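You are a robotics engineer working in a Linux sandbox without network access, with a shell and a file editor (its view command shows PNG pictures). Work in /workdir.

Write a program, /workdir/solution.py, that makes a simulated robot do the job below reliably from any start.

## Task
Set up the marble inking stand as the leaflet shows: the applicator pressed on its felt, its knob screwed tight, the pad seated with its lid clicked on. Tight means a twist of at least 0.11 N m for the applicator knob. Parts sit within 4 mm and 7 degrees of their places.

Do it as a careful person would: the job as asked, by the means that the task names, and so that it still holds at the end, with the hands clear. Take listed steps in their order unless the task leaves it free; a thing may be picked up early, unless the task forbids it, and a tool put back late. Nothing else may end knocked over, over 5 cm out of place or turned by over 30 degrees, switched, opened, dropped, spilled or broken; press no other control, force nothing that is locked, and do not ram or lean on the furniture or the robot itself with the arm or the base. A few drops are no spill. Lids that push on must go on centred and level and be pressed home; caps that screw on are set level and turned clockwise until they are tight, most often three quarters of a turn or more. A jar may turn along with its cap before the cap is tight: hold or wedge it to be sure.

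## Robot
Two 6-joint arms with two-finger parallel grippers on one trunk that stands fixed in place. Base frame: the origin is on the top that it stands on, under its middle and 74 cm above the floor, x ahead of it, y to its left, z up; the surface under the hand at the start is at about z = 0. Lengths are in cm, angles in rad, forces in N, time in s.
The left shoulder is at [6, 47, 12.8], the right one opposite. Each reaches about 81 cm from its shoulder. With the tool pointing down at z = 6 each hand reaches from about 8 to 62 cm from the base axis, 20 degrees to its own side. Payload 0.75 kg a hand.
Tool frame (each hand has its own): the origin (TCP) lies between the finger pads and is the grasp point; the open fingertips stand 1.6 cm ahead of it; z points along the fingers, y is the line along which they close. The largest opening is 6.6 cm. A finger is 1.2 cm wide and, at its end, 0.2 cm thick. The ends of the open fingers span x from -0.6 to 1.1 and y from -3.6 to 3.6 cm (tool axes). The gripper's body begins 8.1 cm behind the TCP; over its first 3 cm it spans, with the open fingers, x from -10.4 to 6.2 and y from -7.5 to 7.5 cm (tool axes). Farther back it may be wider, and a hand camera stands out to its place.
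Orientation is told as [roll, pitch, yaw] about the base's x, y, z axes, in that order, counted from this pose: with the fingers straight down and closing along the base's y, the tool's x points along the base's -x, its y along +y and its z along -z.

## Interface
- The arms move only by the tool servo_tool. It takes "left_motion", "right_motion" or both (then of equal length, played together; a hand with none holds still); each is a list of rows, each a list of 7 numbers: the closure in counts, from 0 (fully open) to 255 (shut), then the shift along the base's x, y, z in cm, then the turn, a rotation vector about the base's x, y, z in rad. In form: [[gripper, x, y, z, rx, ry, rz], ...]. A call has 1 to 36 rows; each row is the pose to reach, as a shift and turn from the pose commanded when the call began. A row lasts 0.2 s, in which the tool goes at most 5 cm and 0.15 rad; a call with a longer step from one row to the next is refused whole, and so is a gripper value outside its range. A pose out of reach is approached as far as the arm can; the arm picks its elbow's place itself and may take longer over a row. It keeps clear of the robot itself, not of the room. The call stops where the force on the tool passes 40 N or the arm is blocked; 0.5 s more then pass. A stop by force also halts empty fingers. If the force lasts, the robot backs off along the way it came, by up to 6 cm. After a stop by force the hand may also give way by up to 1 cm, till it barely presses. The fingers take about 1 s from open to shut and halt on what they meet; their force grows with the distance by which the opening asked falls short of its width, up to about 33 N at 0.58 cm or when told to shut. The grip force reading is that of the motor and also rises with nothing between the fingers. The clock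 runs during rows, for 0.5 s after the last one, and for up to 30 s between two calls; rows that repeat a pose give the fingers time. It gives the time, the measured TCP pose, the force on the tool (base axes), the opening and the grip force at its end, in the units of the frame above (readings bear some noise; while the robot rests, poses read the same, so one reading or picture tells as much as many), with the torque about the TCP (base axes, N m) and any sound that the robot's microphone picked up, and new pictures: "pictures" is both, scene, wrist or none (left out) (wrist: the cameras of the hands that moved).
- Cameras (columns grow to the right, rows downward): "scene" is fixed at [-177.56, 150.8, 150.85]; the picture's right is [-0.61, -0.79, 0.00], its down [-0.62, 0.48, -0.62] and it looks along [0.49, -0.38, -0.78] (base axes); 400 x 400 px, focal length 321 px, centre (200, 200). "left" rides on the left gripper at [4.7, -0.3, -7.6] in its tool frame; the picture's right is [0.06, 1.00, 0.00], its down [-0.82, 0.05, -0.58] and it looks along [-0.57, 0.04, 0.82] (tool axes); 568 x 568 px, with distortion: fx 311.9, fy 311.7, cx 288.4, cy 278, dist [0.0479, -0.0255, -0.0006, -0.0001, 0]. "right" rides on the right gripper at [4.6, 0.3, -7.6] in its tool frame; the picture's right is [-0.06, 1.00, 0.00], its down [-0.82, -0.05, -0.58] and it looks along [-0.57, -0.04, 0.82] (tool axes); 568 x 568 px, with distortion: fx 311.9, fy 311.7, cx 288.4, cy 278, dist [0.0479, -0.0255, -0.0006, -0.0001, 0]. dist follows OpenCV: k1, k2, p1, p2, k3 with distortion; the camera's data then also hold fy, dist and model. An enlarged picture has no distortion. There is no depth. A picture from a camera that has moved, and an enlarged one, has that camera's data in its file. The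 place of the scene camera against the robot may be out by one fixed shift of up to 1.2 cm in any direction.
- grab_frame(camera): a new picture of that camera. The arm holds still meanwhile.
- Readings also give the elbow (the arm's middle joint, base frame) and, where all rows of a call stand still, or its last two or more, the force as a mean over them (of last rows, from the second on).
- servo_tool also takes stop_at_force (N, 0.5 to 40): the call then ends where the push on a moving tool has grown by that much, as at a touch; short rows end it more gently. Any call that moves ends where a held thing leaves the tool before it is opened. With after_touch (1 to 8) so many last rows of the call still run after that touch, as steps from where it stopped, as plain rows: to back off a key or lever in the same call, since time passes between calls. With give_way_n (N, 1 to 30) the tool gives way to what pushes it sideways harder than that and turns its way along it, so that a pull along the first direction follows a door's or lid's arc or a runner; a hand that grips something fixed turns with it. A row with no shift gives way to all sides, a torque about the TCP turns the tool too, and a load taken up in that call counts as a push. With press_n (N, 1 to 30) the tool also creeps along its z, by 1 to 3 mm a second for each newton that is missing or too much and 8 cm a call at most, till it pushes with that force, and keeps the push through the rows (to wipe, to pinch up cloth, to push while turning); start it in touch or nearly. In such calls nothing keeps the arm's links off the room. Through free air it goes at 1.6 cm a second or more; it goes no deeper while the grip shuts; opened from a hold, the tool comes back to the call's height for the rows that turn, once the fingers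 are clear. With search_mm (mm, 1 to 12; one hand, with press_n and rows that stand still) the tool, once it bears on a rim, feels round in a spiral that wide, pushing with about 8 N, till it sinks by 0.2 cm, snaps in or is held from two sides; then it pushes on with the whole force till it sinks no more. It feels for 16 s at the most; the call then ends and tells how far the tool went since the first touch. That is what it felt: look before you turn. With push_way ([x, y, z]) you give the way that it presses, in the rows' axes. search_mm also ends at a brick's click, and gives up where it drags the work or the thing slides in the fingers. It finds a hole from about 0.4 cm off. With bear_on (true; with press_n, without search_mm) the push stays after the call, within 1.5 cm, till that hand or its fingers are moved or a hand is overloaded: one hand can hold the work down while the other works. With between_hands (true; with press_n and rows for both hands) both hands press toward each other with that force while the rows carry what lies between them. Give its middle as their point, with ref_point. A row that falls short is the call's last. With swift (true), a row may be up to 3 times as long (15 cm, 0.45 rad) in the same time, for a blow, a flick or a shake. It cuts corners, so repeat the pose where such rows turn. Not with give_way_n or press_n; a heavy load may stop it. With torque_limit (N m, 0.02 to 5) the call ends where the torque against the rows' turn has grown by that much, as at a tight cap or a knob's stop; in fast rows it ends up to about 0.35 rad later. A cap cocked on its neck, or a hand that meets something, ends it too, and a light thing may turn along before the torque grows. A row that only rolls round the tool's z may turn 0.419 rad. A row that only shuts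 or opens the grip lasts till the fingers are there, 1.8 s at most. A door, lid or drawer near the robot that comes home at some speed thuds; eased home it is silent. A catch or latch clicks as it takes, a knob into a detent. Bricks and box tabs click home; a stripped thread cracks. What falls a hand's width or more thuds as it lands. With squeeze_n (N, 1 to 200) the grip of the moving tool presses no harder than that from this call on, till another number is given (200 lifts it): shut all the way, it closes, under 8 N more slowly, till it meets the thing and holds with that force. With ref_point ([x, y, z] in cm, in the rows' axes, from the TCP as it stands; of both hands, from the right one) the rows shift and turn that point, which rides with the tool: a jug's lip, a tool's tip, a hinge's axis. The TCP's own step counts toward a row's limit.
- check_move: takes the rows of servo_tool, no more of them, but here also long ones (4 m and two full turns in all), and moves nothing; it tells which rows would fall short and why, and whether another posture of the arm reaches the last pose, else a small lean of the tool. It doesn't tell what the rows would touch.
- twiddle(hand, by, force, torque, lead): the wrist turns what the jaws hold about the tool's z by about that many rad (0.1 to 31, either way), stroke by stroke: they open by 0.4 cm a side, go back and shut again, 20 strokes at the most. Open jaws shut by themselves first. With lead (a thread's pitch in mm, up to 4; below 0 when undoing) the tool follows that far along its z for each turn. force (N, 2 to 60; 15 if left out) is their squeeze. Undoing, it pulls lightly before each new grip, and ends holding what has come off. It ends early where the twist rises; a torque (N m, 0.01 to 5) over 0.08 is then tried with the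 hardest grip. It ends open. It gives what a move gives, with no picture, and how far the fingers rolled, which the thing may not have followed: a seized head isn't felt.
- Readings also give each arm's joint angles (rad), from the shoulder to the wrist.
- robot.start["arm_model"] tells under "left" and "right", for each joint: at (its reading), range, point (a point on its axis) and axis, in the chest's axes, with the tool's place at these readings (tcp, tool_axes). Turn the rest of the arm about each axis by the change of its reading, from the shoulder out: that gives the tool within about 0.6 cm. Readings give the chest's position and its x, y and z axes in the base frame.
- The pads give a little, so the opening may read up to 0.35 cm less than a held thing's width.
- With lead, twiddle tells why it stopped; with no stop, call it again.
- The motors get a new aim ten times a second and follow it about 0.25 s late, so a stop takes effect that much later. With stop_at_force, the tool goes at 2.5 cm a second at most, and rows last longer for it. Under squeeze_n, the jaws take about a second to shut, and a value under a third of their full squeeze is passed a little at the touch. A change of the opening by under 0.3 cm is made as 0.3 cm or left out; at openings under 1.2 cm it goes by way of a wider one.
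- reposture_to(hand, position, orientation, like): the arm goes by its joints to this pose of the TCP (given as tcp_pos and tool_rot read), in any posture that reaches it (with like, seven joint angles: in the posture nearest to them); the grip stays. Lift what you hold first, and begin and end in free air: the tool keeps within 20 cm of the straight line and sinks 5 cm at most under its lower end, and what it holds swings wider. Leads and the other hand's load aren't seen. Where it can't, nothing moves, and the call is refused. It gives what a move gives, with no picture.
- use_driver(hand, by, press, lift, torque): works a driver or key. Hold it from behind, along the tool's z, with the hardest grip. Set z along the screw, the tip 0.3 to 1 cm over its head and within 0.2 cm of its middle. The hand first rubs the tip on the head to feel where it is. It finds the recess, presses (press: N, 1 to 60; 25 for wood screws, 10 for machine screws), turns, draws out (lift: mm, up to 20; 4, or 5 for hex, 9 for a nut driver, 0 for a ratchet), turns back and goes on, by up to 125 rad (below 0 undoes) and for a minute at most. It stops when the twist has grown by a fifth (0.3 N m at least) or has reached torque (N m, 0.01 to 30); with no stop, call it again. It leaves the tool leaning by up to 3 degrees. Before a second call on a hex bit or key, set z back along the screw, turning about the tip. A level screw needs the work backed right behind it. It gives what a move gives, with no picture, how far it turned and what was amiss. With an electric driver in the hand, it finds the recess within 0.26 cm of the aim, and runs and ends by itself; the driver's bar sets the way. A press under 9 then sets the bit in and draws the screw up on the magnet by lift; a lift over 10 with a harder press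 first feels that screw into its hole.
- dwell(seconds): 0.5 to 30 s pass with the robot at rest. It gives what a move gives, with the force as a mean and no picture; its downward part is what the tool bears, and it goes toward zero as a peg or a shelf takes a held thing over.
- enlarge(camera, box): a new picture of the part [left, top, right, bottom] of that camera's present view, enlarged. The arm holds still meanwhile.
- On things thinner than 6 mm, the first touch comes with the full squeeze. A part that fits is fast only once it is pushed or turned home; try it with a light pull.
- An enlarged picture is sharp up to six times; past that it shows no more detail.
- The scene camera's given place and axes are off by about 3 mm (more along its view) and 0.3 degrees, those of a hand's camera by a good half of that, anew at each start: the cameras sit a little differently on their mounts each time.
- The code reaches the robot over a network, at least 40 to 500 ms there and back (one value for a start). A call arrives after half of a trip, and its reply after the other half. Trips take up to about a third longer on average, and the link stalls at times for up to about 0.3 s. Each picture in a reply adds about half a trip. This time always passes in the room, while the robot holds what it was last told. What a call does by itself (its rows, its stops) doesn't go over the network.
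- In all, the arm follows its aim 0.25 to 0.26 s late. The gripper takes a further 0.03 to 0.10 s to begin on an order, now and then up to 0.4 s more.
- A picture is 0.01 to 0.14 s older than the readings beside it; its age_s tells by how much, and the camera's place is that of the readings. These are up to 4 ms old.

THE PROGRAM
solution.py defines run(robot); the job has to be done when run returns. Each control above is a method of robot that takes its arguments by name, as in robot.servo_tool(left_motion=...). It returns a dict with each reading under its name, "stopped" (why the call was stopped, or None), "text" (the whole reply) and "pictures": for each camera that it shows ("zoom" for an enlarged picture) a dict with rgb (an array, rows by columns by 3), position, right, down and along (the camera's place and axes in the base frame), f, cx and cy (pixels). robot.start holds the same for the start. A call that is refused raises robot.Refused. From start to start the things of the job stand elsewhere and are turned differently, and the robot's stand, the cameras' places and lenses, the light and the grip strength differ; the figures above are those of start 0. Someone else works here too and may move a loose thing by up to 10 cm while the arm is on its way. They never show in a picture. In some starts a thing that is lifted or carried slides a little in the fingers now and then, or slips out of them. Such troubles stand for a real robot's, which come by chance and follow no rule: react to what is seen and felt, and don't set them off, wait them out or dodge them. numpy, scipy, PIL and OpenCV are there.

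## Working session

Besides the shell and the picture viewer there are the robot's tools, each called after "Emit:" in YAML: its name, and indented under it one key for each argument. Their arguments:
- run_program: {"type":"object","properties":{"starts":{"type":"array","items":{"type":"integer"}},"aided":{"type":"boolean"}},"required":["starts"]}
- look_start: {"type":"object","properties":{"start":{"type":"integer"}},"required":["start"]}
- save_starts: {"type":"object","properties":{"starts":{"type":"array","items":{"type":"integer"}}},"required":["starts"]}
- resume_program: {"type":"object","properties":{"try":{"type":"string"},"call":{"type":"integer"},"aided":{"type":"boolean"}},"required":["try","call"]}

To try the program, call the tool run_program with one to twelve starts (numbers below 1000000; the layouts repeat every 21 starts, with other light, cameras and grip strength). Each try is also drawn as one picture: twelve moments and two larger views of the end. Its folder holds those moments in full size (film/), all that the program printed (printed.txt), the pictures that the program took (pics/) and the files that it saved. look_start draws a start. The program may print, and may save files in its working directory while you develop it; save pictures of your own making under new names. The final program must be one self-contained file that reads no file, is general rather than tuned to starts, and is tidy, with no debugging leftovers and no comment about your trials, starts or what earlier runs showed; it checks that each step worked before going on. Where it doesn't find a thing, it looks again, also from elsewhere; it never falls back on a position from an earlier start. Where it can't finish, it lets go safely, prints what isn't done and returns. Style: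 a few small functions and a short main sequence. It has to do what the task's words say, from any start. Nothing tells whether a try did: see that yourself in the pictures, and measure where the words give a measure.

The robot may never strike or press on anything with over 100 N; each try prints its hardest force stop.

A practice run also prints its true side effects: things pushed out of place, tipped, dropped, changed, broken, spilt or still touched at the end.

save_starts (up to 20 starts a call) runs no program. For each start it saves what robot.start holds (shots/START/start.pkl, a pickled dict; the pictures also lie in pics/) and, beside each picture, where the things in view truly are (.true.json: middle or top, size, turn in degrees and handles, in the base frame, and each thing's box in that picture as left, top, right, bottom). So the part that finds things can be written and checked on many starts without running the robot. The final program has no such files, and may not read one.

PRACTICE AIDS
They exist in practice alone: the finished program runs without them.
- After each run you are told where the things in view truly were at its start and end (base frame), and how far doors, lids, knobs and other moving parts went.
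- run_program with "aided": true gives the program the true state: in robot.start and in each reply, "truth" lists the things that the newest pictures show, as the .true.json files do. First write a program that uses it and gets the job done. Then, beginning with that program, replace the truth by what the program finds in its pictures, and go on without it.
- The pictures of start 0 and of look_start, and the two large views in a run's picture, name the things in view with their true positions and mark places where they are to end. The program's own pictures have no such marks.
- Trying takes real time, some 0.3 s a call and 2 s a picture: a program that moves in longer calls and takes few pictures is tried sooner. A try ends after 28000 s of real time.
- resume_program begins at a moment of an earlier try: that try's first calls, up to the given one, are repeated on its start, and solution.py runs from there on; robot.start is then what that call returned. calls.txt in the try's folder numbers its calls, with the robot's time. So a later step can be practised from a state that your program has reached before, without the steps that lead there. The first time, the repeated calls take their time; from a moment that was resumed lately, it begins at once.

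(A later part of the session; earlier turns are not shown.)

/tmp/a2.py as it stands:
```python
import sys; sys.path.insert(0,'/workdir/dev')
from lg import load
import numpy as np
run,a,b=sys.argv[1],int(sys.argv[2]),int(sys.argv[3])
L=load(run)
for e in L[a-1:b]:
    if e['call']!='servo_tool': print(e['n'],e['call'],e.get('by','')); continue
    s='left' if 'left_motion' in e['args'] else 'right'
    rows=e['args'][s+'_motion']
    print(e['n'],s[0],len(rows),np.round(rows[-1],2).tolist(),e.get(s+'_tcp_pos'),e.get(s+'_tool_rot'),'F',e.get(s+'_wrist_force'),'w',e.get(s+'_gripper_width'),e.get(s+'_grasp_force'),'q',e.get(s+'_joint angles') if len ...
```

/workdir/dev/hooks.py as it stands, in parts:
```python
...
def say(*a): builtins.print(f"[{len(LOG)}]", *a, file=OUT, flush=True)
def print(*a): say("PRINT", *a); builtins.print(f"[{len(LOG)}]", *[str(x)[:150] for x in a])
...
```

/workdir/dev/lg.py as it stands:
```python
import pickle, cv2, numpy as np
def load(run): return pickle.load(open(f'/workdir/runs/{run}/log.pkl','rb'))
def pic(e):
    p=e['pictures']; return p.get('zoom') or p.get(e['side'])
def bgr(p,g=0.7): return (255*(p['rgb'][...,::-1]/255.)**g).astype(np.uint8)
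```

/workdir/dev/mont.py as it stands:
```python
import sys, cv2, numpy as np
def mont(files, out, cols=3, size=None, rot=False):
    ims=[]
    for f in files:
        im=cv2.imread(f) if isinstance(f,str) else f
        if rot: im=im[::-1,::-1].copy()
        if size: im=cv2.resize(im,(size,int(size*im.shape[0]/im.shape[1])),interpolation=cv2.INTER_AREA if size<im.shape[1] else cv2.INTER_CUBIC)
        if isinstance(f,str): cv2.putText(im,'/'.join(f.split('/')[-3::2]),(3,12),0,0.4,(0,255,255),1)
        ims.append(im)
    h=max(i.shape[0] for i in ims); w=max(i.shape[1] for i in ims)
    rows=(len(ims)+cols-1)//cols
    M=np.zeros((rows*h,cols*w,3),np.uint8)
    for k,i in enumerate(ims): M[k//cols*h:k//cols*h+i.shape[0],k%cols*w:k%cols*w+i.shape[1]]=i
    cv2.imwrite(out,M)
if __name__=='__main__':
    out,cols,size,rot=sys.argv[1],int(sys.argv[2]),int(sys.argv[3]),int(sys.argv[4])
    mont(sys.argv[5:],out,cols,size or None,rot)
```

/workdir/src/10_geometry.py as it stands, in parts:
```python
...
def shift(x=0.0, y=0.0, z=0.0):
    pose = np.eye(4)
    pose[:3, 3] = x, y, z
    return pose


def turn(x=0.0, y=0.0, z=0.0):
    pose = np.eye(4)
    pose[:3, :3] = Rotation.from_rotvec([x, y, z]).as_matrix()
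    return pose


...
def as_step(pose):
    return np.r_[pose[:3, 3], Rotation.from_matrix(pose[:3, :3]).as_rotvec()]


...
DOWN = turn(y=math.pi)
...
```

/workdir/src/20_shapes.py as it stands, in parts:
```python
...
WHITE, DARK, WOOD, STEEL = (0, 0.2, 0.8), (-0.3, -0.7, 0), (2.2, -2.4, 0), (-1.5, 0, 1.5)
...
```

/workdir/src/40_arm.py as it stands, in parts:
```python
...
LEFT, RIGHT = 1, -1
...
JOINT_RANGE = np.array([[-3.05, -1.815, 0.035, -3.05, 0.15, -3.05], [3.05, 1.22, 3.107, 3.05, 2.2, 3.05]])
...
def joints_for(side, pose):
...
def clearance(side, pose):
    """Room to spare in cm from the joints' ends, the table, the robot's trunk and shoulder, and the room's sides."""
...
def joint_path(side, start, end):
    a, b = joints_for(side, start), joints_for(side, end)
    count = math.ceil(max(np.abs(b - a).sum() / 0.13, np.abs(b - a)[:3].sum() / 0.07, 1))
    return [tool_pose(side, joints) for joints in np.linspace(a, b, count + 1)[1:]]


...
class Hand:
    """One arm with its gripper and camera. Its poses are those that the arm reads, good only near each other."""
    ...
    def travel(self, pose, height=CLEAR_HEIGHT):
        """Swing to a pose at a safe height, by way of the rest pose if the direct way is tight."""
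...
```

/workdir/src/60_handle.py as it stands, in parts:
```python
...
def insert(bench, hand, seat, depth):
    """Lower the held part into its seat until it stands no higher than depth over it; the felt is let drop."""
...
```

```bash
cd /workdir && python3 /tmp/a2.py 022_start9 250 258 q | cut -c1-230; ls runs/022_start9/film | head -20; python3 - <<'E'
import sys; sys.path.insert(0,'/workdir/dev')
from lg import load
import numpy as np
L=load('022_start9')
print(np.round(L[253]['args']['left_motion'],2)[:14])
print([(t['name'],t['centre'],t['tilt']) for t in L[252]['truth']])
E
python3 dev/show.py 022_start9 239 253 275 size=430
```

```text
250 l 4 [0.0, 0.12, -0.01, -0.64, 0.0, 0.0, -0.0] [26.8, 27.49, 2.95] [-0.07, 0.166, 2.68] F [-0.1, -0.6, 3.4] w 6.6 0.1 q [0.841, -0.065, 0.0, 2.391, -0.197, 0.696, -2.613]
251 l 3 [255.0, 0.0, 0.0, 0.0, 0.0, -0.0, -0.0] [26.86, 27.59, 2.87] [-0.075, 0.169, 2.681] F [-0.4, 0.7, 6.2] w 5.08 32.7 q [0.841, -0.065, 0.0, 2.393, -0.208, 0.693, -2.602]
252 l 5 [255.0, 0.0, -0.0, 5.0, 0.0, -0.0, 0.0] [26.64, 27.81, 7.27] [-0.08, 0.152, 2.681] F [0.4, -0.6, -4.3] w 5.08 32.7 q [0.841, -0.171, 0.0, 2.321, -0.169, 0.887, -2.655]
253 grab_frame check_hold
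254 l 35 [255.0, -7.01, -27.78, 1.32, -0.02, 0.04, -0.46] [27.3, 22.31, 13.57] [-0.074, 0.162, 2.596] F [0.6, -0.6, 0.4] w 0.0 22.8 q [0.939, -0.134, 0.0, 2.049, -0.147, 1.11, -2.686]
255 l 3 [197.0, -0.0, 0.0, -0.0, 0.0, 0.0, -0.0] [27.3, 22.31, 13.56] [-0.074, 0.162, 2.596] F [0.2, -2.1, 1.1] w 1.49 0.0 q [0.939, -0.136, 0.0, 2.049, -0.147, 1.11, -2.686]
256 l 8 [197.0, -1.23, 0.14, 6.89, -0.0, -0.0, -0.0] [26.14, 22.44, 19.81] [-0.079, 0.15, 2.597] F [1.2, -0.6, -2.5] w 1.49 0.1 q [0.969, -0.202, 0.0, 1.902, -0.138, 1.337, -2.688]
257 l 3 [0.0, 0.0, -0.0, -0.0, -0.0, -0.0, -0.0] [26.12, 22.46, 19.97] [-0.08, 0.148, 2.599] F [1.4, -0.2, -1.6] w 6.57 0.1 q [0.969, -0.202, 0.0, 1.897, -0.138, 1.344, -2.688]
258 l 28 [0.0, -6.91, -19.16, -5.46, -0.09, 0.17, 1.2] [19.3, 3.37, 14.8] [-0.011, 0.023, -2.478] F [-1.9, 6.9, -1.5] w 6.57 0.0 q [1.283, 0.363, 0.0, 1.34, -0.017, 1.456, -1.196]
00_0s.png
01_52s.png
02_92s.png
03_139s.png
04_202s.png
05_285s.png
06_398s.png
07_560s.png
08_787s.png
09_921s.png
10_1078s.png
11_1220s.png
[[ 2.550e+02  0.000e+00  0.000e+00  1.690e+00  0.000e+00  0.000e+00
  -0.000e+00]
 [ 2.550e+02  0.000e+00  0.000e+00  3.380e+00  0.000e+00  0.000e+00
  -0.000e+00]
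 [ 2.550e+02  0.000e+00  0.000e+00  5.060e+00  0.000e+00  0.000e+00
   0.000e+00]
 [ 2.550e+02  1.600e-01 -9.400e-01  5.280e+00 -0.000e+00  0.000e+00
  -2.000e-02]
 [ 2.550e+02  2.900e-01 -1.890e+00  5.480e+00 -0.000e+00  0.000e+00
  -3.000e-02]
 [ 2.550e+02  4.000e-01 -2.850e+00  5.670e+00 -0.000e+00  0.000e+00
  -5.000e-02]
 [ 2.550e+02  4.800e-01 -3.820e+00  5.840e+00 -0.000e+00  0.000e+00
  -6.000e-02]
 [ 2.550e+02  5.300e-01 -4.790e+00  5.990e+00 -0.000e+00  1.000e-02
  -8.000e-02]
 [ 2.550e+02  5.500e-01 -5.770e+00  6.130e+00 -1.000e-02  1.000e-02
  -9.000e-02]
 [ 2.550e+02  5.500e-01 -6.760e+00  6.250e+00 -1.000e-02  1.000e-02
  -1.100e-01]
 [ 2.550e+02  5.200e-01 -7.750e+00  6.360e+00 -1.000e-02  1.000e-02
  -1.200e-01]
 [ 2.550e+02  4.500e-01 -8.750e+00  6.450e+00 -1.000e-02  1.000e-02
  -1.400e-01]
 [ 2.550e+02  3.600e-01 -9.750e+00  6.520e+00 -1.000e-02  1.000e-02
  -1.600e-01]
 [ 2.550e+02  2.400e-01 -1.075e+01  6.580e+00 -1.000e-02  1.000e-02
  -1.700e-01]]
[('marble inking stand', [16.8, 1.9, 1.1], 0), ('applicator block', [13.7, 5.5, 3.2], 0), ('small solvent pad', [26.5, 27.4, 6.0], 1), ('applicator knob', [13.7, 5.5, 5.7], 0), ('solvent pad lid', [26.9, 16.0, 1.5], 0), ('solvent pad board', [18.3, 23.3, 0.4], 0), ('applicator parts board', [16.1, -24.1, 0.8], 0)]
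```

View /tmp/m.png

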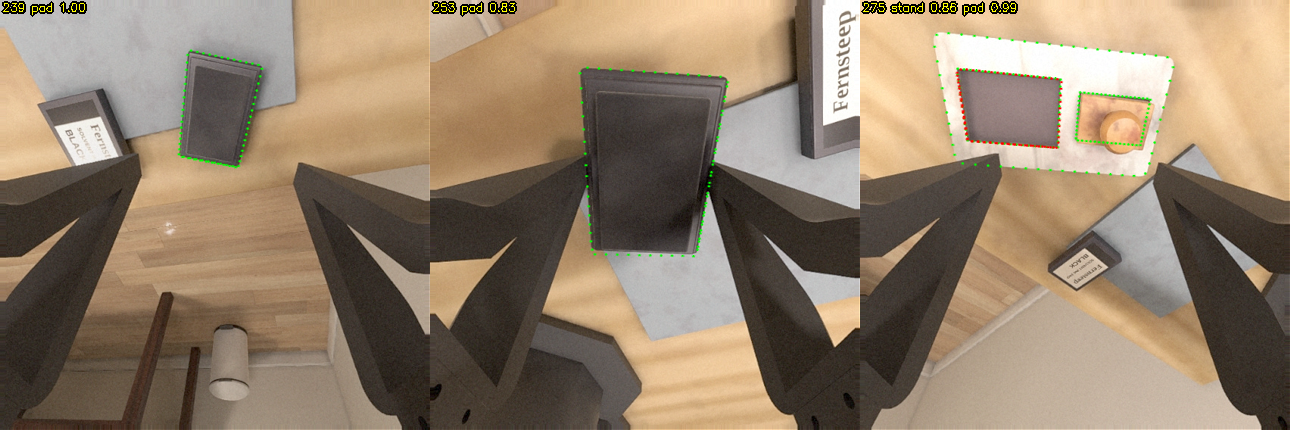

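```bash
cd /workdir && grep -H "left the tool" runs/0*/out.txt | grep HEARD | cut -c1-130; grep -h "INSPECT pad\|INSPECT lid" runs/02*/out.txt | cut -c1-120 | awk '{ $1=""; print }' | grep "true \[ *-\?[0-9]\.[0-9]* \+-\?[0-9]\.[0-9]* " | head -40
```

```text
runs/021_start2/out.txt:[77]   HEARD None STOP stopped in row 5 (left hand): the held thing left the tool; the commanded pose is n
runs/021_start9/out.txt:[53]   HEARD None STOP stopped in row 11 (right hand): the held thing left the tool; the commanded pose is
runs/022_start6/out.txt:[346]   HEARD thud STOP stopped in row 23 (right hand): the held thing left the tool; the commanded pose i
runs/022_start9/out.txt:[254]   HEARD thud, thud, thud STOP stopped in row 9 (left hand): the held thing left the tool; the comman
 INSPECT pad [ 1.2 -0.1 -1.6] [-0.7 -3. 0.5] su 0.85/1.00 true [ 1. 0.4 -0. 0. 0. ]
 INSPECT lid [ 0.6 1. -0.8] [-0.1 -0.4 0. ] su 0.97/1.00 true [1. 0.4 0.5 0. 0. ]
 INSPECT pad [-0. -0.3 -0. ] [-0.3 0.8 -0. ] su 1.00/1.00 true [-1.2 -0.3 0. 0. 0. ]
 INSPECT lid [-0.2 -0.1 -0.7] [ 0.5 -0.3 0.3] su 0.89/1.00 true [0.1 0.3 0.5 0. 0. ]
 INSPECT pad [ 2.4 0.2 -0.8] [-0.6 1.3 0.2] su 0.78/1.00 true [1.2 0.5 0. 1. 0. ]
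 INSPECT lid [-0.1 0.8 -0.7] [-0.2 1.4 0.1] su 0.94/1.00 true [0.3 1. 0.5 0. 0. ]
 INSPECT pad [ 0.4 -0.2 0.6] [-0.3 0. -0. ] su 0.79/1.00 true [ 0.7 -0.4 0. 0. 0. ]
 INSPECT lid [-0.2 -0.3 -0.5] [-0.3 0.9 0.3] su 0.93/1.00 true [-0.3 -0. 0.5 0. 0. ]
 INSPECT pad True [ 0.6 -0.3 0.5] tilt 0.2 su 0.79/1.00 true [ 1. -0. 0. 1. 0.]
 INSPECT lid True [ 0.1 -0.1 -0.7] tilt 0.4 su 0.88/1.00 true [ 1. -0. 0.5 1. 0. ]
 INSPECT pad False [ 1.5 -1.4 -6.8] tilt 1.6 su 0.81/1.00 true [-0.9 -0.6 0. 0. 0. ]
 INSPECT pad True [-0.7 -0.1 -0.5] tilt 1.5 su 0.99/1.00 true [-0.9 -0.6 0. 0. 0. ]
 INSPECT pad True [-0.8 -0.2 -0.4] tilt 1.5 su 0.99/1.00 true [-0.9 -0.6 0. 0. 0. ]
 INSPECT lid True [ 1.1 0.9 -0.6] tilt 0.5 su 0.85/1.00 true [0.8 0.9 0.5 0. 0. ]
 INSPECT pad True [ 0.6 0.3 -0.2] tilt 2.0 su 0.79/1.00 true [1. 0. 0. 0. 0.]
 INSPECT lid True [-1.2 0.5 -0.4] tilt 0.3 su 0.79/1.00 true [-0.3 0.7 0.5 0. 0. ]
```

```bash
cd /workdir && grep -v "  take\|  locate\|stroke\|twist" runs/022_start6/out.txt | cut -c1-170 | awk -F'[][]' '$2>=235' | head -60; cat dev/fake.py; cat dev/dv.py
```

```text
[259] INSPECT block True [-0.1  0.2 -0.9] tilt 0.4 su 0.98/0.68 true [-0.2 -0.1 -0.5 -1.   1. ]
[263] stand right [23.   4.5 -0.2 -0.  -0.   0.4] 0.84/0.93
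[265]   LOCATED pad (array([  8.1, -15.4,  -1.4]), 11) ([7.1, -15.4, 1.7], 9)
[275]   seize pad right lean 10 w 5.08 Fz 7.6 [-5.5  0.9  8.4]
[277]    hold pad [ 1.  -2.   0.5 -1.3  0.4 -0.3] su 0.83/0.81 w 5.08 tips [-6.6  2.7  7.9]
[283]    line_up [ 2.9 -3.5 -4.1 -0.7 -0.1  0.3] st 0.88/0.18 est [ 2.9 -3.5 19.9] true [-7.2 -0.3 28.   0.   2. ] Fz 2.1
[285]    line_up [  0.2 -12.2  16.9  -0.1   0.2   0.2] st 0.86/0.21 est [  0.2 -12.2  25.9] true [-10.9   1.1   9.    0.    1. ] Fz 1.7
[287]    line_up [ 4.5 12.3 -6.6  0.4 -0.4 -0.2] st 0.77/0.22 est [ 4.5 12.3  2.4] true [-10.   14.7   6.   -1.    0. ] Fz 18.1
[289]    line_up [  0.1 -12.3  18.4  -0.6   0.3   0.3] st 0.79/0.21 est [  0.1 -12.3  27.4] true [-16.   2.   7.  -1.   1.] Fz 2.9
[291]    line_up [-5.1 13.3 -6.6  1.4 -0.7 -0.5] st 0.74/0.20 est [-5.1 13.3  2.4] true [-12.8  15.7   7.   -1.    1. ] Fz 17.2
[293]    line_up [-0.1 -1.4 -6.3 -0.3  0.4 -0.1] st 0.90/0.06 est [-0.1 -1.4  2.7] true [-7.4  1.9  7.   0.   2. ] Fz 1.1
[295]    hold pad [-4.4  1.4 -0.3 -0.2 -0.1  0.2] su 0.87/0.83 w 5.09 tips [-2.1  1.4  8.5]
[297]    line_up [ 0.3  3.   6.3  0.3 -0.1  0.2] st 0.97/0.18 est [ 0.3  3.  30.3] true [-3.2  4.5 31.   0.   1. ] Fz 2.0
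[299]    line_up [-0.9  0.1  1.2  0.3 -0.1 -0.2] st 1.00/0.07 est [-0.9  0.1 10.2] true [-4.3  1.7 11.  -1.   1. ] Fz 1.4
[301]    line_up [-0.5  0.3  2.   0.3 -0.2  0.3] st 1.00/0.07 est [-0.5  0.3 11. ] true [-4.3  1.7 12.   0.   1. ] Fz 1.8
[303]    insert [-0.4  0.4  5.4  0.5 -0.3  0.2] st 0.95/0.07 est [-0.4  0.4  5.4] true [-3.3  1.4  6.   0.   1. ] Fz 9.8
[305]    hold pad [-3.1  1.2  0.  -0.9  2.  -0.5] su 0.83/0.81 w 5.09 tips [0.7 0.  8.5]
[307]    line_up [-2.3 -0.  -9.8 -0.6  0.7  0.2] st 1.00/0.07 est [-2.3 -0.  14.2] true [-2.8  0.1 15.   0.   0. ] Fz 1.0
[309]    line_up [ 0.5 -0.7  0.3  0.1  0.  -0.1] st 0.98/0.15 est [ 0.5 -0.7  9.3] true [ 0. -1. 10.  0.  1.] Fz -0.3
[311]    line_up [ 0.3 -1.   0.1  0.2  0.1 -0.3] st 0.98/0.14 est [ 0.3 -1.   9.1] true [ 0. -1. 10.  0.  1.] Fz -0.5
[313]    line_up [-0.7  0.4  2.6 -0.1 -0.3  0.2] st 1.00/0.06 est [-0.7  0.4 11.6] true [-1.5  0.7 12.   0.   1. ] Fz 1.7
[315]    line_up [-0.1  0.3  3.3  0.3 -0.1  0. ] st 1.00/0.16 est [-0.1  0.3 12.3] true [-0.5  0.3 13.   0.   1. ] Fz 1.4
[317]    line_up [-0.6  0.1  0.6  0.4 -0.  -0. ] st 0.95/0.06 est [-0.6  0.1  9.6] true [-1.5  0.7 10.   0.   1. ] Fz 2.2
[319]    insert [-0.6 -0.3  2.   0.5 -0.1 -0.2] st 0.95/0.06 est [-0.6 -0.3  2. ] true [-0.9 -0.6  3.   0.   1. ] Fz 2.4
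[323] INSPECT pad False [ 1.5 -1.4 -6.8] tilt 1.6 su 0.81/1.00 true [-0.9 -0.6  0.   0.   0. ]
[323] PRINT pad: the pad does not sit in its place
[327] stand left [21.   3.3  0.6 -0.1  0.   0.4] 0.80/0.90
[327] INSPECT pad True [-0.7 -0.1 -0.5] tilt 1.5 su 0.99/1.00 true [-0.9 -0.6  0.   0.   0. ]
[328] INSPECT pad True [-0.8 -0.2 -0.4] tilt 1.5 su 0.99/1.00 true [-0.9 -0.6  0.   0.   0. ]
[331]   LOCATED lid (array([ 28.1, -23. ,   0.5]), 9) ([28.0, -22.1, 1.2], 8)
[343]   seize lid right lean 11 w 5.12 Fz 4.4 [-4.2  0.2  3.8]
[345]    hold lid [ 0.6  0.1 -0.5  0.5 -0.   0. ] su 1.00/0.88 w 5.12 tips [-4.8  0.1  4.3]
[346]   HEARD thud STOP stopped in row 23 (right hand): the held thing left the tool; the commanded pose is now the measured one
[346] PRINT lid: the right arm was stopped: stopped in row 23 (right hand): the held thing left the tool; the commanded pose is now the measured one
[351] stand right [23.   4.5 -0.2 -0.  -0.   0.4] 0.78/0.92
[351] INSPECT lid False [  0.2   1.4 -17.3] tilt 3.4 su 0.76/0.91 true [  -9.3 -131.3  -27.5  -53.     0. ]
[353]   LOCATED lid (array([30. , -6.6, -0. ]), 2) ([29.7, -6.0, 0.7], 0)
[363]   seize lid right lean 19 w 5.12 Fz 4.5 [-5.4  0.5  4.4]
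[365]    hold lid [ 0.6  0.3 -0.5 -0.5 -0.1 -0.1] su 0.98/0.89 w 5.12 tips [-6.   0.1  4.9]
[368]    hold lid [-1.   0.1 -6.4  0.7  4.5 -0.2] su 0.98/0.92 w 5.12 tips [-5.9  0.1 10.9]
[370]    line_up [ 0.3  4.5 -2.3  0.1 -1.  -0. ] st 0.96/0.24 est [-0.3 -4.5 21.7] true [-0.1 -4.1 22.5  0.   1. ] Fz 3.0
[372]    line_up [-0.8  1.7 -0.5  0.1 -0.1 -0.2] st 0.95/0.23 est [ 0.8 -1.7  8.5] true [ 1.  -1.3  9.5  0.   0. ] Fz 2.5
[374]    line_up [-1.8  0.7  0.   0.   0.2 -0.2] st 0.95/0.24 est [ 1.8 -0.7  9. ] true [ 1.3 -0.4  9.5  0.   0. ] Fz 2.3
[376]    line_up [ 0.6  0.9 -2.4  0.5  0.1  0.2] st 0.95/0.24 est [-0.6 -0.9  6.6] true [-0.9 -0.6  7.5  0.   0. ] Fz 2.4
[378]    line_up [ 0.9 -0.3 -0.6  0.2 -0.1  0.1] st 0.95/0.24 est [-0.9  0.3  8.4] true [-1.5  0.7  9.5  0.   0. ] Fz 1.4
[380]    line_up [-0.2 -1.1  1.1  0.1  0.1  0.1] st 0.95/0.24 est [ 0.2  1.1 10.1] true [-0.2  1.2 10.5  0.   0. ] Fz 3.5
[384]    line_up [ -0.3   1.8 -11.    1.2  -0.7  -0.1] st 0.95/0.24 est [ 0.3 -1.8 13. ] true [ 0.  -1.  13.5  0.   1. ] Fz 1.6
[386]    line_up [-0.5  0.9 -0.5  0.5 -0.2 -0. ] st 0.95/0.24 est [ 0.5 -0.9  8.5] true [ 0.4 -0.   9.5  0.   0. ] Fz 1.0
[388]    line_up [-0.5  0.8  0.1  0.3  0.1 -0.1] st 0.95/0.24 est [ 0.5 -0.8  9.1] true [ 0.4 -0.   9.5  0.   0. ] Fz 0.7
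[390]    insert [-0.6  0.2  2.8 -0.   0.4 -0.1] st 0.96/0.23 est [ 0.6 -0.2  2.8] true [ 0.4 -0.   3.5  0.   0. ] Fz 2.7
[391]   HEARD snap STOP None
[391]   press [-5.8, -9.5, 18.4] thudsnap
[400] INSPECT lid True [ 1.1  0.9 -0.6] tilt 0.5 su 0.85/1.00 true [0.8 0.9 0.5 0.  0. ]
[403] PRINT The inking stand is set up.
[403] real time 458 cpu 23 robot 869.8
"""Offline planning test: perfect arm and vision. fake.py [layouts | rN for N random ones]"""
import sys; sys.path.insert(0,'/workdir/dev')
import glob, pickle, json, traceback, collections
for _f in sorted(glob.glob('/workdir/src/*.py')): exec(compile(open(_f).read(), _f, 'exec'))
np.set_printoptions(precision=1,suppress=True,linewidth=200)
NAMES={'white blending felt':FELT,'applicator block':BLOCK,'applicator knob':KNOB,'small solvent pad':PAD,'solvent pad lid':LID,'marble inking stand':STAND}
def layout(s):
    try: return pickle.load(open(f'/tmp/lay{s}.pkl','rb'))
    except FileNotFoundError: pass
    T={}
    run=f'009_start{s}' if s<10 and s!=2 else f'010_start{s}'
    for e in pickle.load(open(f'/workdir/runs/{run}/log.pkl','rb')):
        for t in e.get('truth',[]): T[t['name']]=t
    pickle.dump(T,open(f'/tmp/lay{s}.pkl','wb')); return T
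def truth_pose(t,flip=0):
    T=shift(*t['centre'])@turn(z=math.radians(t['yaw'])+flip*math.pi)
    if 'knob' in t['name']: T=T@turn(y=math.radians(t['tilt']))
    return T@shift(z=-t['size'][2]/2)
class Refused(Exception): pass
class Fake:
    Refused=Refused
    def __init__(s,W,start):
        s.W,s.start=W,start; s.r={k:v for k,v in start.items() if k!='pictures'}; s.r.update(stopped=None,text='')
        s.cmd={}; s.held={}; s.calls=0; s.rows=0; s.worst=collections.defaultdict(lambda:9); s.gaps=collections.defaultdict(lambda:9); s.turned=0; s.notes=[]; s.strokes=0
        for n in ('left','right'):
            T=shift(*start[n+'_tcp_pos']); T[:3,:3]=Rotation.from_euler('xyz',start[n+'_tool_rot']).as_matrix(); s.cmd[n]=T@DOWN
    def servo_tool(s,pictures=None,**kw):
        n='left' if 'left_motion' in kw else 'right'; side=1 if n=='left' else -1; T0=prev=s.cmd[n]; s.calls+=1
        st=[f.name for f in traceback.extract_stack()]; by=next(x for x in st[::-1] if x not in('servo_tool','follow','move','travel','swoop','grip','pinch','release','carry','ease_off','<listcomp>'))
        who=getattr(s,'step','')+':'+by+('/travel' if 'travel' in st else '')
        for row in kw[n+'_motion']:
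            T=T0.copy(); T[:3,3]+=row[1:4]; T[:3,:3]=Rotation.from_rotvec(row[4:]).as_matrix()@T0[:3,:3]; s.rows+=1
            d=as_step(between(prev,T))
            if np.linalg.norm(d[:3])>5 or np.linalg.norm(d[3:])>(0.15 if np.linalg.norm(d[3:5])>1e-3 else 0.419): raise Refused(f'step {d} in {who}')
            if abs(joints_for(side,T)-joints_for(side,prev)).max()>0.6: s.notes.append('jump in '+who)
            s.worst[who]=min(s.worst[who],clearance(side,T)); prev=T
            if s.leaf is not None:
                B=place(T,HAND_BODY[:,:3]); c,nr=s.leaf; u=(B[:,:2]-c)@[-nr[1],nr[0]]
                g=np.hypot(np.maximum(abs(u)-21,0),np.maximum(((c-B[:,:2])@nr-9.65+0.5*B[:,2])*0.89,0)); g=np.hypot(g,np.maximum(B[:,2]-26.5,0))-HAND_BODY[:,3]
                s.gaps[who+'>leaf']=min(s.gaps[who+'>leaf'],g.min()-2.3)
            for sh,P in s.W.items():
                if sh is not s.held.get(n,(None,))[0] and sh.name!=getattr(s,'step','') and sh is not FELT and T[2,3]<18:
                    s.gaps[who+'>'+sh.name]=min(s.gaps[who+'>'+sh.name],gap_to(sh,P,T))
        s.cmd[n]=T; r=dict(s.r); c=row[0]; w=WIDEST*(1-c/255); r['stopped']=None; r['heard']='snap' if 'press_n' in kw and s.step=='lid' else None
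        if c==255:
            if n not in s.held:
                sh=min((x for x in s.W if x is not STAND and x.name==s.step),key=lambda x:np.linalg.norm(middle(x,s.W[x])-place(T@FINGERTIP,[0,0,0])))
                s.held[n]=(sh,between(T,s.W[sh])); s.notes.append(f'{sh.name[0]}{n[0].upper()}{round(math.degrees(lean(T@DOWN)))}')
            sh,rel=s.held[n]; s.W[sh]=T@rel; w=width_of(sh,np.linalg.inv(rel))
        elif n in s.held:
            sh,rel=s.held.pop(n)
            if sh is FELT: s.W[sh]=s.W[STAND]@HANDLING[FELT].seat
            if sh is KNOB and np.linalg.norm(between(s.W[STAND]@HANDLING[KNOB].seat,s.W[sh])[:2,3])<1: s.notes.pop() if s.strokes>1 else 0
        tw=0
        if 'torque_limit' in kw: s.turned+=as_step(between(T0,T))[5]%(2*math.pi); s.strokes+=1
        if s.turned>6.5*2*math.pi: tw=0.25
        r[n+'_tcp_pos']=T[:3,3].tolist(); r[n+'_tool_rot']=Rotation.from_matrix((T@DOWN)[:3,:3]).as_euler('xyz').tolist()
        r[n+'_gripper_width']=w; r[n+'_wrist_force']=[0,0,kw.get('press_n',2.4)]; r[n+'_moment']=-tw*T[:3,2]; s.r=r
        return r
class Pic: pass
def _look(h): p=Pic(); p.tool=h.pose; return p
Hand.look=_look; Hand.calibrate=lambda h:setattr(h,'table',0)
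def _fit(p,sh,guess,*a,**k):
    P=ROBOT.W[sh]
    if sh is KNOB and lean(P)>0.6: 
        ax=P[:3,2]; y=np.cross(UP,ax); y/=np.linalg.norm(y); P=P.copy(); P[:3,0]=np.cross(y,ax); P[:3,1]=y
    elif sh is KNOB: P=P@turn(z=as_step(between(P,guess))[5]) if lean(guess)<0.6 else P
    elif sh is not STAND and P[:3,0]@guess[:3,0]<0: P=P@HALF_TURN
    return Fit(P,1,1)
def _held_fit(p,sh,guess,*a,**k):
    return Fit(guess,1,1) if any(h[0] is sh for h in ROBOT.held.values()) else _fit(p,sh,guess)
fit=refit=_held_fit; find=lambda p,sh,*a:[_fit(p,sh,ROBOT.W[sh])]; fills=lambda *a:True
_survey=survey; spot=lambda p,sh,*a:(1,shift(*middle(sh,ROBOT.W[sh])[:2],1.7)@turn(z=heading(ROBOT.W[sh])))
_persist=persist
def persist(robot,bench,shape,step): robot.step=shape.name; return _persist(robot,bench,shape,step)
def random_layout(k):
    r=np.random.default_rng(k); s=k%20; W={NAMES[n]:truth_pose(t,r.integers(2)) for n,t in layout(s).items() if n in NAMES}
    W[STAND]=shift(r.uniform(16.5,24),r.uniform(-4.5,4.5))@turn(z=r.uniform(0,6.3))
    for sh in W:
        if sh is not STAND:
            m=middle(sh,W[sh]); W[sh]=shift(*m[:2])@shift(*r.uniform(-1.5,1.5,2))@turn(z=r.uniform(0,6.3))@shift(*-m[:2])@W[sh]
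    return s,W
if __name__=='__main__':
    a=sys.argv[1:]; V='v' in a; a=[x for x in a if x!='v']
    jobs=[('r',k) for k in range(*map(int,a[0][1:].split('-')))] if a and a[0][0]=='r' else [('l',int(x)) for x in a or range(20)]
    for kind,k in jobs:
        s,W=random_layout(k) if kind=='r' else (k,{NAMES[n]:truth_pose(t) for n,t in layout(k).items() if n in NAMES})
        ROBOT=Fake(W,pickle.load(open(f'/workdir/shots/{s}/start.pkl','rb'))); msgs=[]
        t=layout(s)['inking leaflet']; c=np.array(t['centre'][:2]); y=math.radians(t['yaw']); nr=np.array([-math.sin(y),math.cos(y)]); ROBOT.leaf=(c,nr*np.sign(nr@c))
        import builtins; print=lambda *x:msgs.append(' '.join(map(str,x)))
        run(ROBOT); print=builtins.print
        print(k,ROBOT.calls,ROBOT.rows,'st',ROBOT.strokes,' '.join(dict.fromkeys(ROBOT.notes)),{w:round(float(v),1) for w,v in ROBOT.worst.items() if v<0.3},{w:round(float(v),1) for w,v in ROBOT.gaps.items() if v<-0.3},[m[:110] for m in msgs if 'set up' not in m][:3],flush=True)
import sys, glob, pickle, os, time
sys.path.insert(0,'/workdir/dev')
for _f in sorted(glob.glob('/workdir/src/*.py')): exec(compile(open(_f).read(), _f, 'exec'))
from lg import load, pic, bgr
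from mont import mont
np.set_printoptions(precision=2,suppress=True,linewidth=200)
NAMES={'white blending felt':FELT,'applicator block':BLOCK,'applicator knob':KNOB,'small solvent pad':PAD,'solvent pad lid':LID,'marble inking stand':STAND}
RUNS={s:(f'009_start{s}' if s<10 and s!=2 else f'010_start{s}') for s in range(20)}
def tool_of(e,side=None):
    side=side or e['side']; T=shift(*e[side+'_tcp_pos']); T[:3,:3]=Rotation.from_euler('xyz',e[side+'_tool_rot']).as_matrix(); return T@DOWN
def picture_of(e,mount=np.zeros(3)): return Picture(pic(e),tool_of(e),e[e['side']+'_gripper_width'],mount)
def truth_pose(t):
    T=shift(*t['centre'])@turn(z=math.radians(t['yaw']))
    if 'knob' in t['name'] and t['tilt']>45: T=T@turn(y=math.radians(t['tilt']))
    return T@shift(z=-t['size'][2]/2)
def overlay(p,things,crop=None,size=300,gamma=0.7):
    im=(255*(p.rgb[...,::-1]/255.)**gamma).astype(np.uint8)
    if crop is None:
        q=np.vstack([p.pixels(place(things[0][1],c)) for c in things[0][0].pieces]); c=(q.min(0)+q.max(0))/2; h=(q.max(0)-q.min(0)).max()/2+14
    else: c,h=np.array(crop[:2],float),crop[2]
    k=size/(2*h); M=np.array([[k,0,size/2-k*c[0]],[0,k,size/2-k*c[1]]])
    im=cv2.warpAffine(im,M,(size,size),flags=cv2.INTER_CUBIC)
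    for j,(sh,T) in enumerate(things):
        for u in p.pixels(place(T,outline(p,sh,T)[0]))[::2]:
            cv2.circle(im,tuple(int(x) for x in np.clip((M@[*u,1])*16,-1e5,1e5)),10,[(0,255,0),(0,0,255),(255,0,255),(255,255,0)][j%4],-1,cv2.LINE_AA,4)
    return im
def label(im,s): cv2.putText(im,s,(2,11),0,0.38,(0,0,0),3); cv2.putText(im,s,(2,11),0,0.38,(0,255,255),1); return im
```

```bash
cd /workdir && python3 dev/show.py 022_start6 272 274 277 281 283 285 299 309 323 size=430
```

```text
(no output)
```

View /tmp/m.png

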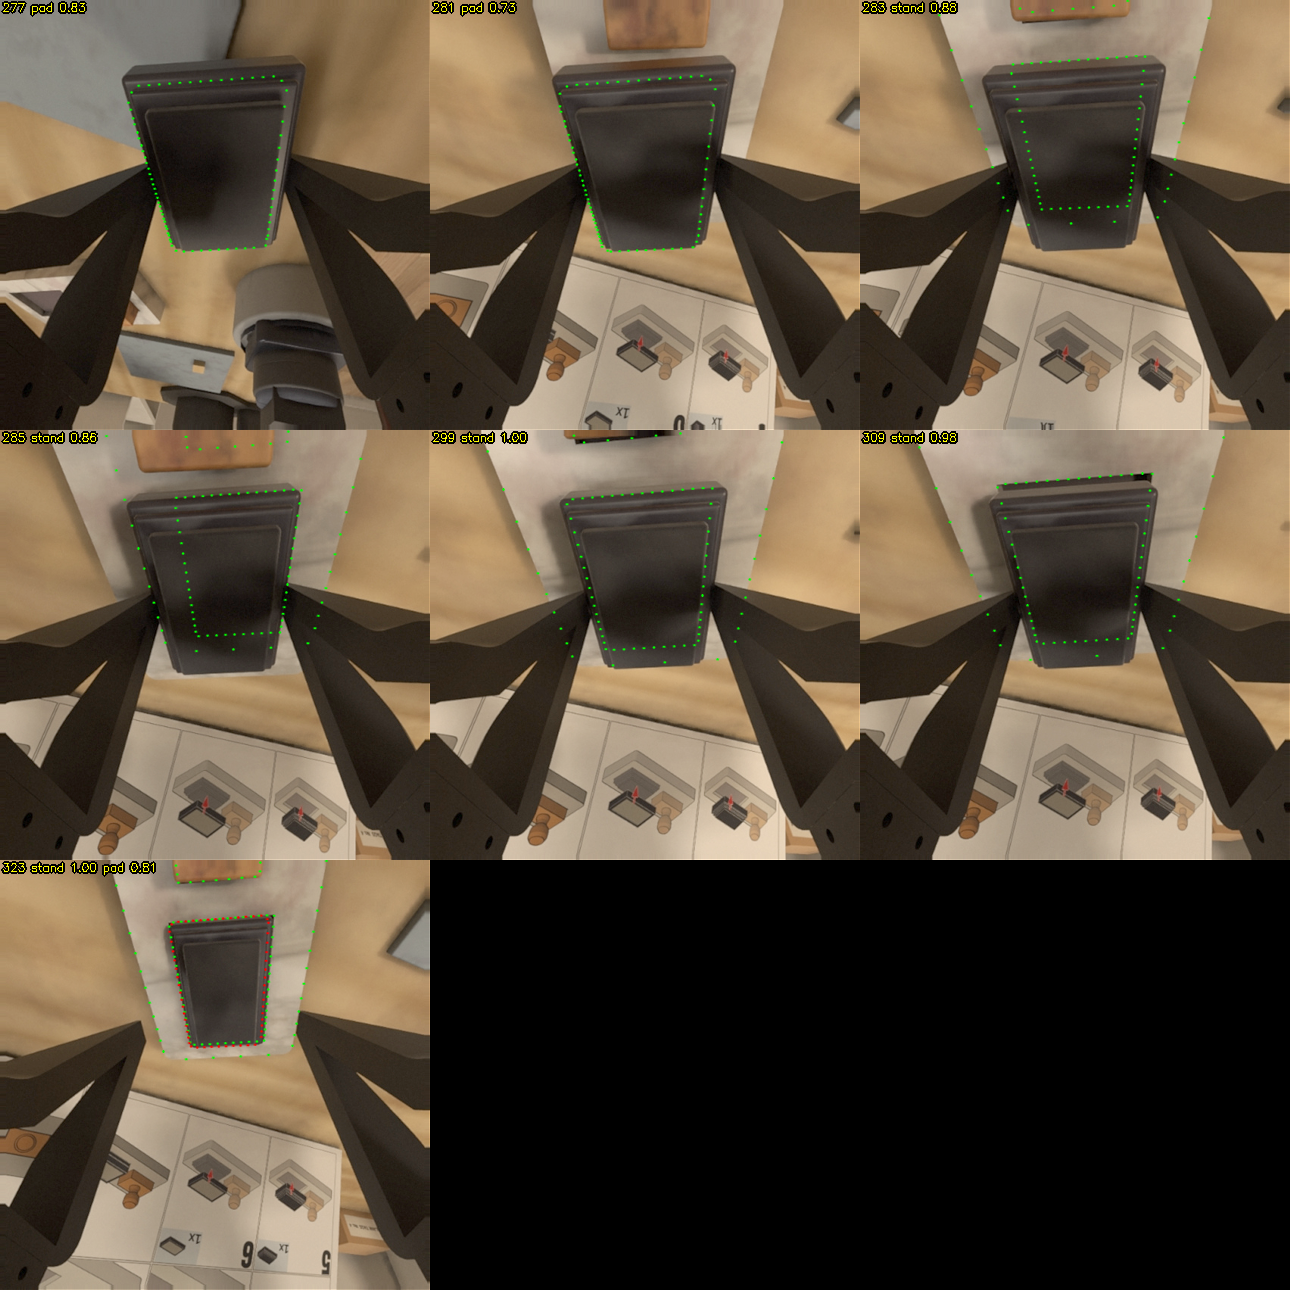

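```bash
cd /workdir
cat dev/build.py; cat > /tmp/exp.py <<'E'
def _run(robot):
    hand = Hand(robot, LEFT); hand.travel(hand.rest); rnd = np.random.default_rng(int(abs(robot.start['left_tcp_pos'][0])*100+abs(robot.start['left_wrist_force'][1])*10)); out = []
    t0 = time.time()
    while len(out) < 500 and time.time() - t0 < 420:
        if rnd.random() < 0.75:
            a, r = rnd.uniform(-2.1, -0.2), rnd.uniform(11, 24); x, y = 6 + r * math.cos(a), 47 + r * math.sin(a)
        else:
            a, r = rnd.uniform(-0.4, 1.9), rnd.uniform(10, 22); x, y = r * math.cos(a), r * math.sin(a)
        b, l = rnd.uniform(0, 6.3), rnd.uniform(0, 0.85)
        T = shift(x, y, rnd.uniform(1.5, 4)) @ turn(l * math.cos(b), l * math.sin(b)) @ turn(z=rnd.uniform(0, 6.3)) @ DOWN
        line = [T @ shift(z=-k) for k in np.arange(12, -0.1, -1.0)]
        if min(min((joints_for(LEFT, p) - JOINT_RANGE[0]).min(), (JOINT_RANGE[1] - joints_for(LEFT, p)).min()) for p in line) < 0.05: continue
        room = min(clearance(LEFT, p) for p in line)
        if not -3 < room < 4 or clearance(LEFT, line[0]) < 0: continue
        way = joint_path(LEFT, hand.aim, line[0]); way = way[:-1][::max(1, math.ceil(len(way) / 12))]
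        poses = way + line
        rows = [[0, *(p[:3, 3] - hand.aim[:3, 3]).round(4).tolist(), *as_step(p @ np.linalg.inv(hand.aim))[3:].round(5).tolist()] for p in poses]
        try: reply = robot.check_move(left_motion=rows)
        except robot.Refused as e: reply = {'text': 'REFUSED ' + str(e)}
        out.append((poses, len(way), reply['text']))
        if len(out) < 3: say(reply)
    pickle.dump(out, open('probe.pkl', 'wb')); print(len(out))
E
python3 dev/build.py /tmp/exp.py
```

```text
"""build.py [final | dev | path/to/experiment.py]"""
import sys, glob
mode = sys.argv[1] if len(sys.argv) > 1 else 'dev'
text = ''.join(open(f).read() for f in sorted(glob.glob('/workdir/src/*.py')))
if mode.endswith('.py'): text += '\n\n' + open(mode).read()
if mode != 'final': text += open('/workdir/dev/hooks.py').read()
compile(text, 'solution.py', 'exec')
open('/workdir/solution.py', 'w').write(text)
```

Emit:
run_program:
  starts: [3,5]
  aided: true

```text
start 3: the program ran to its end; ended at 1012 s after 383 calls; force stops 0; side effects: none; picture: runs/023_start3/film.png
truly, at the start (base frame, cm): marble inking stand middle [20.2, -1.3, 1.1], turned -129.0 degrees; applicator block middle [28.4, 22.3, 2.0], turned 107.0 degrees; small solvent pad middle [12.3, -17.7, 2.0], turned -74.0 degrees; applicator parts board middle [16.6, 26.9, 0.8], turned -73.0 degrees; craft foil roll middle [68.0, -53.0, 7.5], turned 90.0 degrees; solvent pad board middle [15.7, -27.6, 0.4], turned -116.0 degrees; inking leaflet middle [46.9, -7.8, 13.3], turned -103.0 degrees
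truly, at the end (base frame, cm): marble inking stand middle [20.3, -1.4, 1.1], turned -129.0 degrees; white blending felt middle [23.2, 2.3, 1.6], turned -131.0 degrees; applicator block middle [23.2, 2.2, 3.2], turned -131.0 degrees; small solvent pad middle [18.0, -4.2, 2.6], turned -129.0 degrees; applicator knob middle [23.2, 2.2, 5.7], turned -56.0 degrees; solvent pad lid middle [18.0, -4.2, 3.5], turned 51.0 degrees; applicator parts board middle [16.5, 26.9, 0.8], turned -73.0 degrees; solvent pad board middle [15.7, -27.6, 0.4], turned -116.0 degrees; inking leaflet middle [46.9, -7.8, 13.3], turned -103.0 degrees
[54] knob: the fingers missed
[74] knob: the fingers missed
[93] knob: the fingers missed
[146] knob: the knob has slipped in the fingers
[191] block: the block does not sit in its place
[342] pad: the pad does not sit in its place
[383] The inking stand is set up.

start 5: the program ran to its end; ended at 486 s after 208 calls; force stops 0; side effects: none; picture: runs/023_start5/film.png
truly, at the start (base frame, cm): marble inking stand middle [22.1, -2.0, 1.1], turned 158.0 degrees; applicator block middle [22.8, 31.4, 1.9], turned -44.0 degrees; small solvent pad middle [5.4, -14.9, 1.7], turned -62.0 degrees; craft foil roll middle [68.0, -53.0, 7.5], turned 90.0 degrees; applicator parts board middle [11.7, 26.6, 0.8], turned -79.0 degrees; inking leaflet middle [48.2, -12.8, 13.3], turned -80.0 degrees; solvent pad board middle [13.5, -24.4, 0.4], turned -110.0 degrees
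truly, at the end (base frame, cm): marble inking stand middle [22.1, -2.0, 1.1], turned 158.0 degrees; white blending felt middle [26.5, -3.7, 1.6], turned 158.0 degrees; applicator block middle [22.8, 31.4, 1.9], turned -44.0 degrees; small solvent pad middle [5.4, -14.9, 1.7], turned -62.0 degrees; applicator knob middle [13.9, 30.2, 2.2], turned -19.0 degrees; solvent pad lid middle [21.9, -16.4, 1.4], turned 150.0 degrees; solvent pad board middle [13.5, -24.4, 0.4], turned -110.0 degrees; applicator parts board middle [11.7, 26.6, 0.8], turned -79.0 degrees; inking leaflet middle [48.2, -12.8, 13.3], turned -80.0 degrees
[55] knob: the fingers missed
[75] knob: the fingers missed
[96] knob: the fingers missed
[119] knob: the fingers missed
[140] knob: the fingers missed
[161] knob: the fingers missed
[180] knob: the fingers missed
[203] knob: the fingers missed
[208] Not done: the knob stood up ready, the applicator pressed on its felt, the knob screwed tight, the pad seated in the large pocket, the lid clicked on
```

```bash
cd /workdir && sed -i 's/^def _run/def run/' /tmp/exp.py && python3 dev/build.py /tmp/exp.py; grep -v "  take\|line_up\|  locate\|stroke\|twist" runs/023_start3/out.txt | cut -c1-170 | awk -F'[][]' '$2>=40' | head -70
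```

```text
[42]   LOCATED knob (array([16.8, 34.4,  1.8]), 90) ([17.1, 34.9, 2.2], 90)
[48]   REACH w 9 (row 9: the arm would meet the robot's body; short by 0.6 cm and 0.0 rad)
[50]   REACH w 9 (row 9: the arm would meet the robot's body; short by 0.8 cm and 0.0 rad)
[52]   REACH w 2 (row 2: the arm would meet the robot's body; short by 0.6 cm and 0.0 rad)
[54]   seize knob left lean 34 w 0.0 Fz 2.1 None
[54] PRINT knob: the fingers missed
[60] stand left [19.7 -2.   0.  -0.  -0.  -2.3] 0.96/0.88
[62]   LOCATED knob (array([16.6, 34.3,  1.7]), 85) ([17.1, 34.9, 2.2], 90)
[68]   REACH w 10 (row 10: the arm would meet the robot's body; short by 0.9 cm and 0.0 rad)
[70]   REACH w 9 (row 9: the arm would meet the robot's body; short by 0.5 cm and 0.0 rad)
[72]   REACH w 2 (row 2: the arm would meet the robot's body; short by 0.5 cm and 0.0 rad)
[74]   seize knob left lean 32 w 0.0 Fz -0.3 None
[74] PRINT knob: the fingers missed
[80] stand left [19.7 -2.   0.  -0.  -0.  -2.3] 0.95/0.89
[83]   LOCATED knob (array([17. , 34.5,  1.9]), 83) ([17.1, 34.9, 2.2], 90)
[89]   REACH w 9 (row 9: the arm would meet the robot's body; short by 0.9 cm and 0.0 rad)
[91]   REACH w 2 (row 2: the arm would meet the robot's body; short by 0.5 cm and 0.0 rad)
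[93]   seize knob left lean 29 w 0.0 Fz -0.5 None
[93] PRINT knob: the fingers missed
[99] stand left [19.8 -2.   0.  -0.  -0.  -2.3] 0.96/0.89
[102]   LOCATED knob (array([17.2, 34.7,  2.2]), 95) ([17.1, 34.9, 2.2], 90)
[115]   seize knob left lean 35 w 2.67 Fz 2.6 [ 4.6 -0.6 24. ]
[117]    hold knob [-0.1 -0.1 -0.8 -2.5  2.  -0. ] su 0.69/0.75 w 2.67 tips [ 3.9 -1.6 24.8]
[120]    hold knob [ 0.2 -0.  -0.1  1.   0.4  0. ] su 0.62/0.74 w 2.67 tips [ 3.5 -1.2 25. ]
[122]    set_down [-52.5   6.8  47.3  -1.8  -0.6  -2.2] st 1.00/0.37 est [30.5 -7.  24.3] true [28.5 -7.3 25.5 20.   4. ] Fz 2.7
[124]    set_down [-24.7   6.7  27.2  -0.4   0.    0. ] st 1.00/0.36 est [57.4  0.   4.2] true [55.4 -0.9  5.5 22.   3. ] Fz 1.5
[125]    hold knob [ 1.2 -0.1 -0.2  1.9 -2.2 -0. ] su 0.79/0.74 w 2.67 tips [ 3.3 -0.2 25.2]
[127]    set_down [-0.1  0.3 10.6 -0.3  0.2  0. ] st 0.93/0.38 est [ 82.8   0.2 -12.4] true [ 80.4   0.  -11.5  22.    2. ] Fz 2.0
[134]   LOCATED knob (array([17.4, -4.4,  3. ]), 90) ([18.1, -3.9, 3.3], 0)
[144]   seize knob left lean 9 w 2.67 Fz 0.7 [ 9.9  2.1 27.2]
[146]    hold knob [-1.1  4.6 -1.   5.8 -0.9 -0. ] su 0.38/0.74 w 2.67 tips [ 9.9  2.1 27.2]
[146] PRINT knob: the knob has slipped in the fingers
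[154] stand left [19.9 -1.9  0.  -0.  -0.  -2.3] 0.98/0.90
[156]   LOCATED knob (array([17.7, -4.1,  4.1]), 3) ([18.0, -3.6, 3.3], 0)
[158]   LOCATED block (array([27.9, 21.4,  0.2]), 24) ([28.4, 22.3, 2.0], 22)
[168]   seize block left lean 19 w 3.57 Fz 4.1 [-5.2  0.4  7.1]
[170]    hold block [-0.2  1.4 -0.9  4.8  1.6 -0.6] su 0.82/0.82 w 3.57 tips [-5.3 -0.4  7.9]
[180]    insert [ 0.9  0.1 -0.7  0.1  0.3  0.1] st 0.97/0.46 est [ 0.9  0.1 -0.7] true [ 0.8 -0.1 -0.5  0.   0. ] Fz 7.0
[181]   press [-2.7, 4.3, 24.6] 
[191] INSPECT block False [-0.7  0.8  2.4] tilt 5.1 su 0.81/1.00 true [-0.  -0.7 -0.5  0.   0. ]
[191] PRINT block: the block does not sit in its place
[193] stand left [19.9 -2.   0.  -0.  -0.  -2.3] 0.87/0.91
[193] INSPECT block True [0.7 0.5 2. ] tilt 1.3 su 0.81/0.92 true [-0.  -0.7 -0.5  0.   0. ]
[205]   seize block left lean 3 w 3.51 Fz 4.9 [-3.7 -0.3  7.8]
[206]   press [-3.8, 9.1, 22.5] 
[216] INSPECT block True [-0.5 -1.  -0. ] tilt 1.7 su 0.93/1.00 true [-0.  -0.7 -0.5  0.   0. ]
[219] stand right [20.7 -1.3  0.1  0.  -0.  -2.2] 0.91/0.90
[221]   LOCATED knob (array([18.3, -3.4,  2.9]), 2) ([18.0, -3.7, 3.3], 0)
[231]   seize knob right lean 1 w 2.64 Fz 5.0 [ 2.5 -2.1 16.3]
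[233]    hold knob [ 0.2 -1.   1.8 -0.7  1.  -0. ] su 0.88/0.63 w 2.64 tips [ 2.  -1.3 14.5]
[245]    insert [-0.3 -0.1  0.4  0.  -0.2 -0.3] st 0.97/0.39 est [0.1 0.3 6.9] true [ 0.8 -0.1  6.5 66.   1. ] Fz 2.9
[288]   HEARD None STOP stopped in row 20 (right hand): the torque grew by the amount asked; the commanded pose is now the measured one
[311] INSPECT block True [ 0.8 -0.   0.5] tilt 1.5 su 0.89/0.64 true [ 0.8 -0.1 -0.5 -2.   0. ]
[313]   LOCATED pad (array([ 12.8, -17.6,   0.6]), 8) ([12.3, -17.7, 2.0], 0)
[323]   seize pad right lean 6 w 5.1 Fz 7.0 [-4.5 -0.9  7.8]
[325]    hold pad [ 0.1 -1.   0.3 -1.2 -0.1  0.1] su 0.75/0.82 w 5.1 tips [-4.6  0.   7.5]
[336]    insert [-0.   0.3  0.7  0.2 -0.1 -0.3] st 0.87/0.23 est [ 0.  -0.3  0.7] true [ 0.2 -0.3  1.   0.   3. ] Fz 11.8
[342] INSPECT pad False [-11.6  -0.2   0.5] tilt 0.8 su 0.77/1.00 true [ 0.9 -1.  -0.   0.   0. ]
[342] PRINT pad: the pad does not sit in its place
[344] stand right [20.8 -1.4  0.3  0.  -0.  -2.2] 0.72/0.92
[344] INSPECT pad True [-0.6 -0.3 -1.6] tilt 0.3 su 0.94/0.93 true [ 0.9 -1.  -0.   0.   0. ]
[345] INSPECT pad True [0.  0.2 0.5] tilt 0.8 su 0.96/0.93 true [ 0.9 -1.  -0.   0.   0. ]
[348]   LOCATED lid (array([ 23.2, -32.2,   0.7]), 2) ([22.8, -31.9, 1.5], 0)
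[358]   seize lid right lean 1 w 5.13 Fz 5.2 [-5.6 -0.8  4.5]
[360]    hold lid [-0.1 -0.8  0.   0.3  0.1  0.1] su 0.88/0.90 w 5.13 tips [-5.5  0.   4.4]
[372]    insert [ 0.6  0.2  0.6 -0.1 -0.2 -0.1] st 0.91/0.24 est [-0.6 -0.2  0.6] true [-0.5 -0.9  1.5  0.   1. ] Fz 10.8
[373]   HEARD snap STOP None
[373]   press [-1.7, -3.6, 19.4] snap
[381] INSPECT lid True [-0.2 -0.2 -0.7] tilt 0.3 su 0.89/1.00 true [ 0.2 -0.3  0.5  0.   0. ]
[383] PRINT The inking stand is set up.
```

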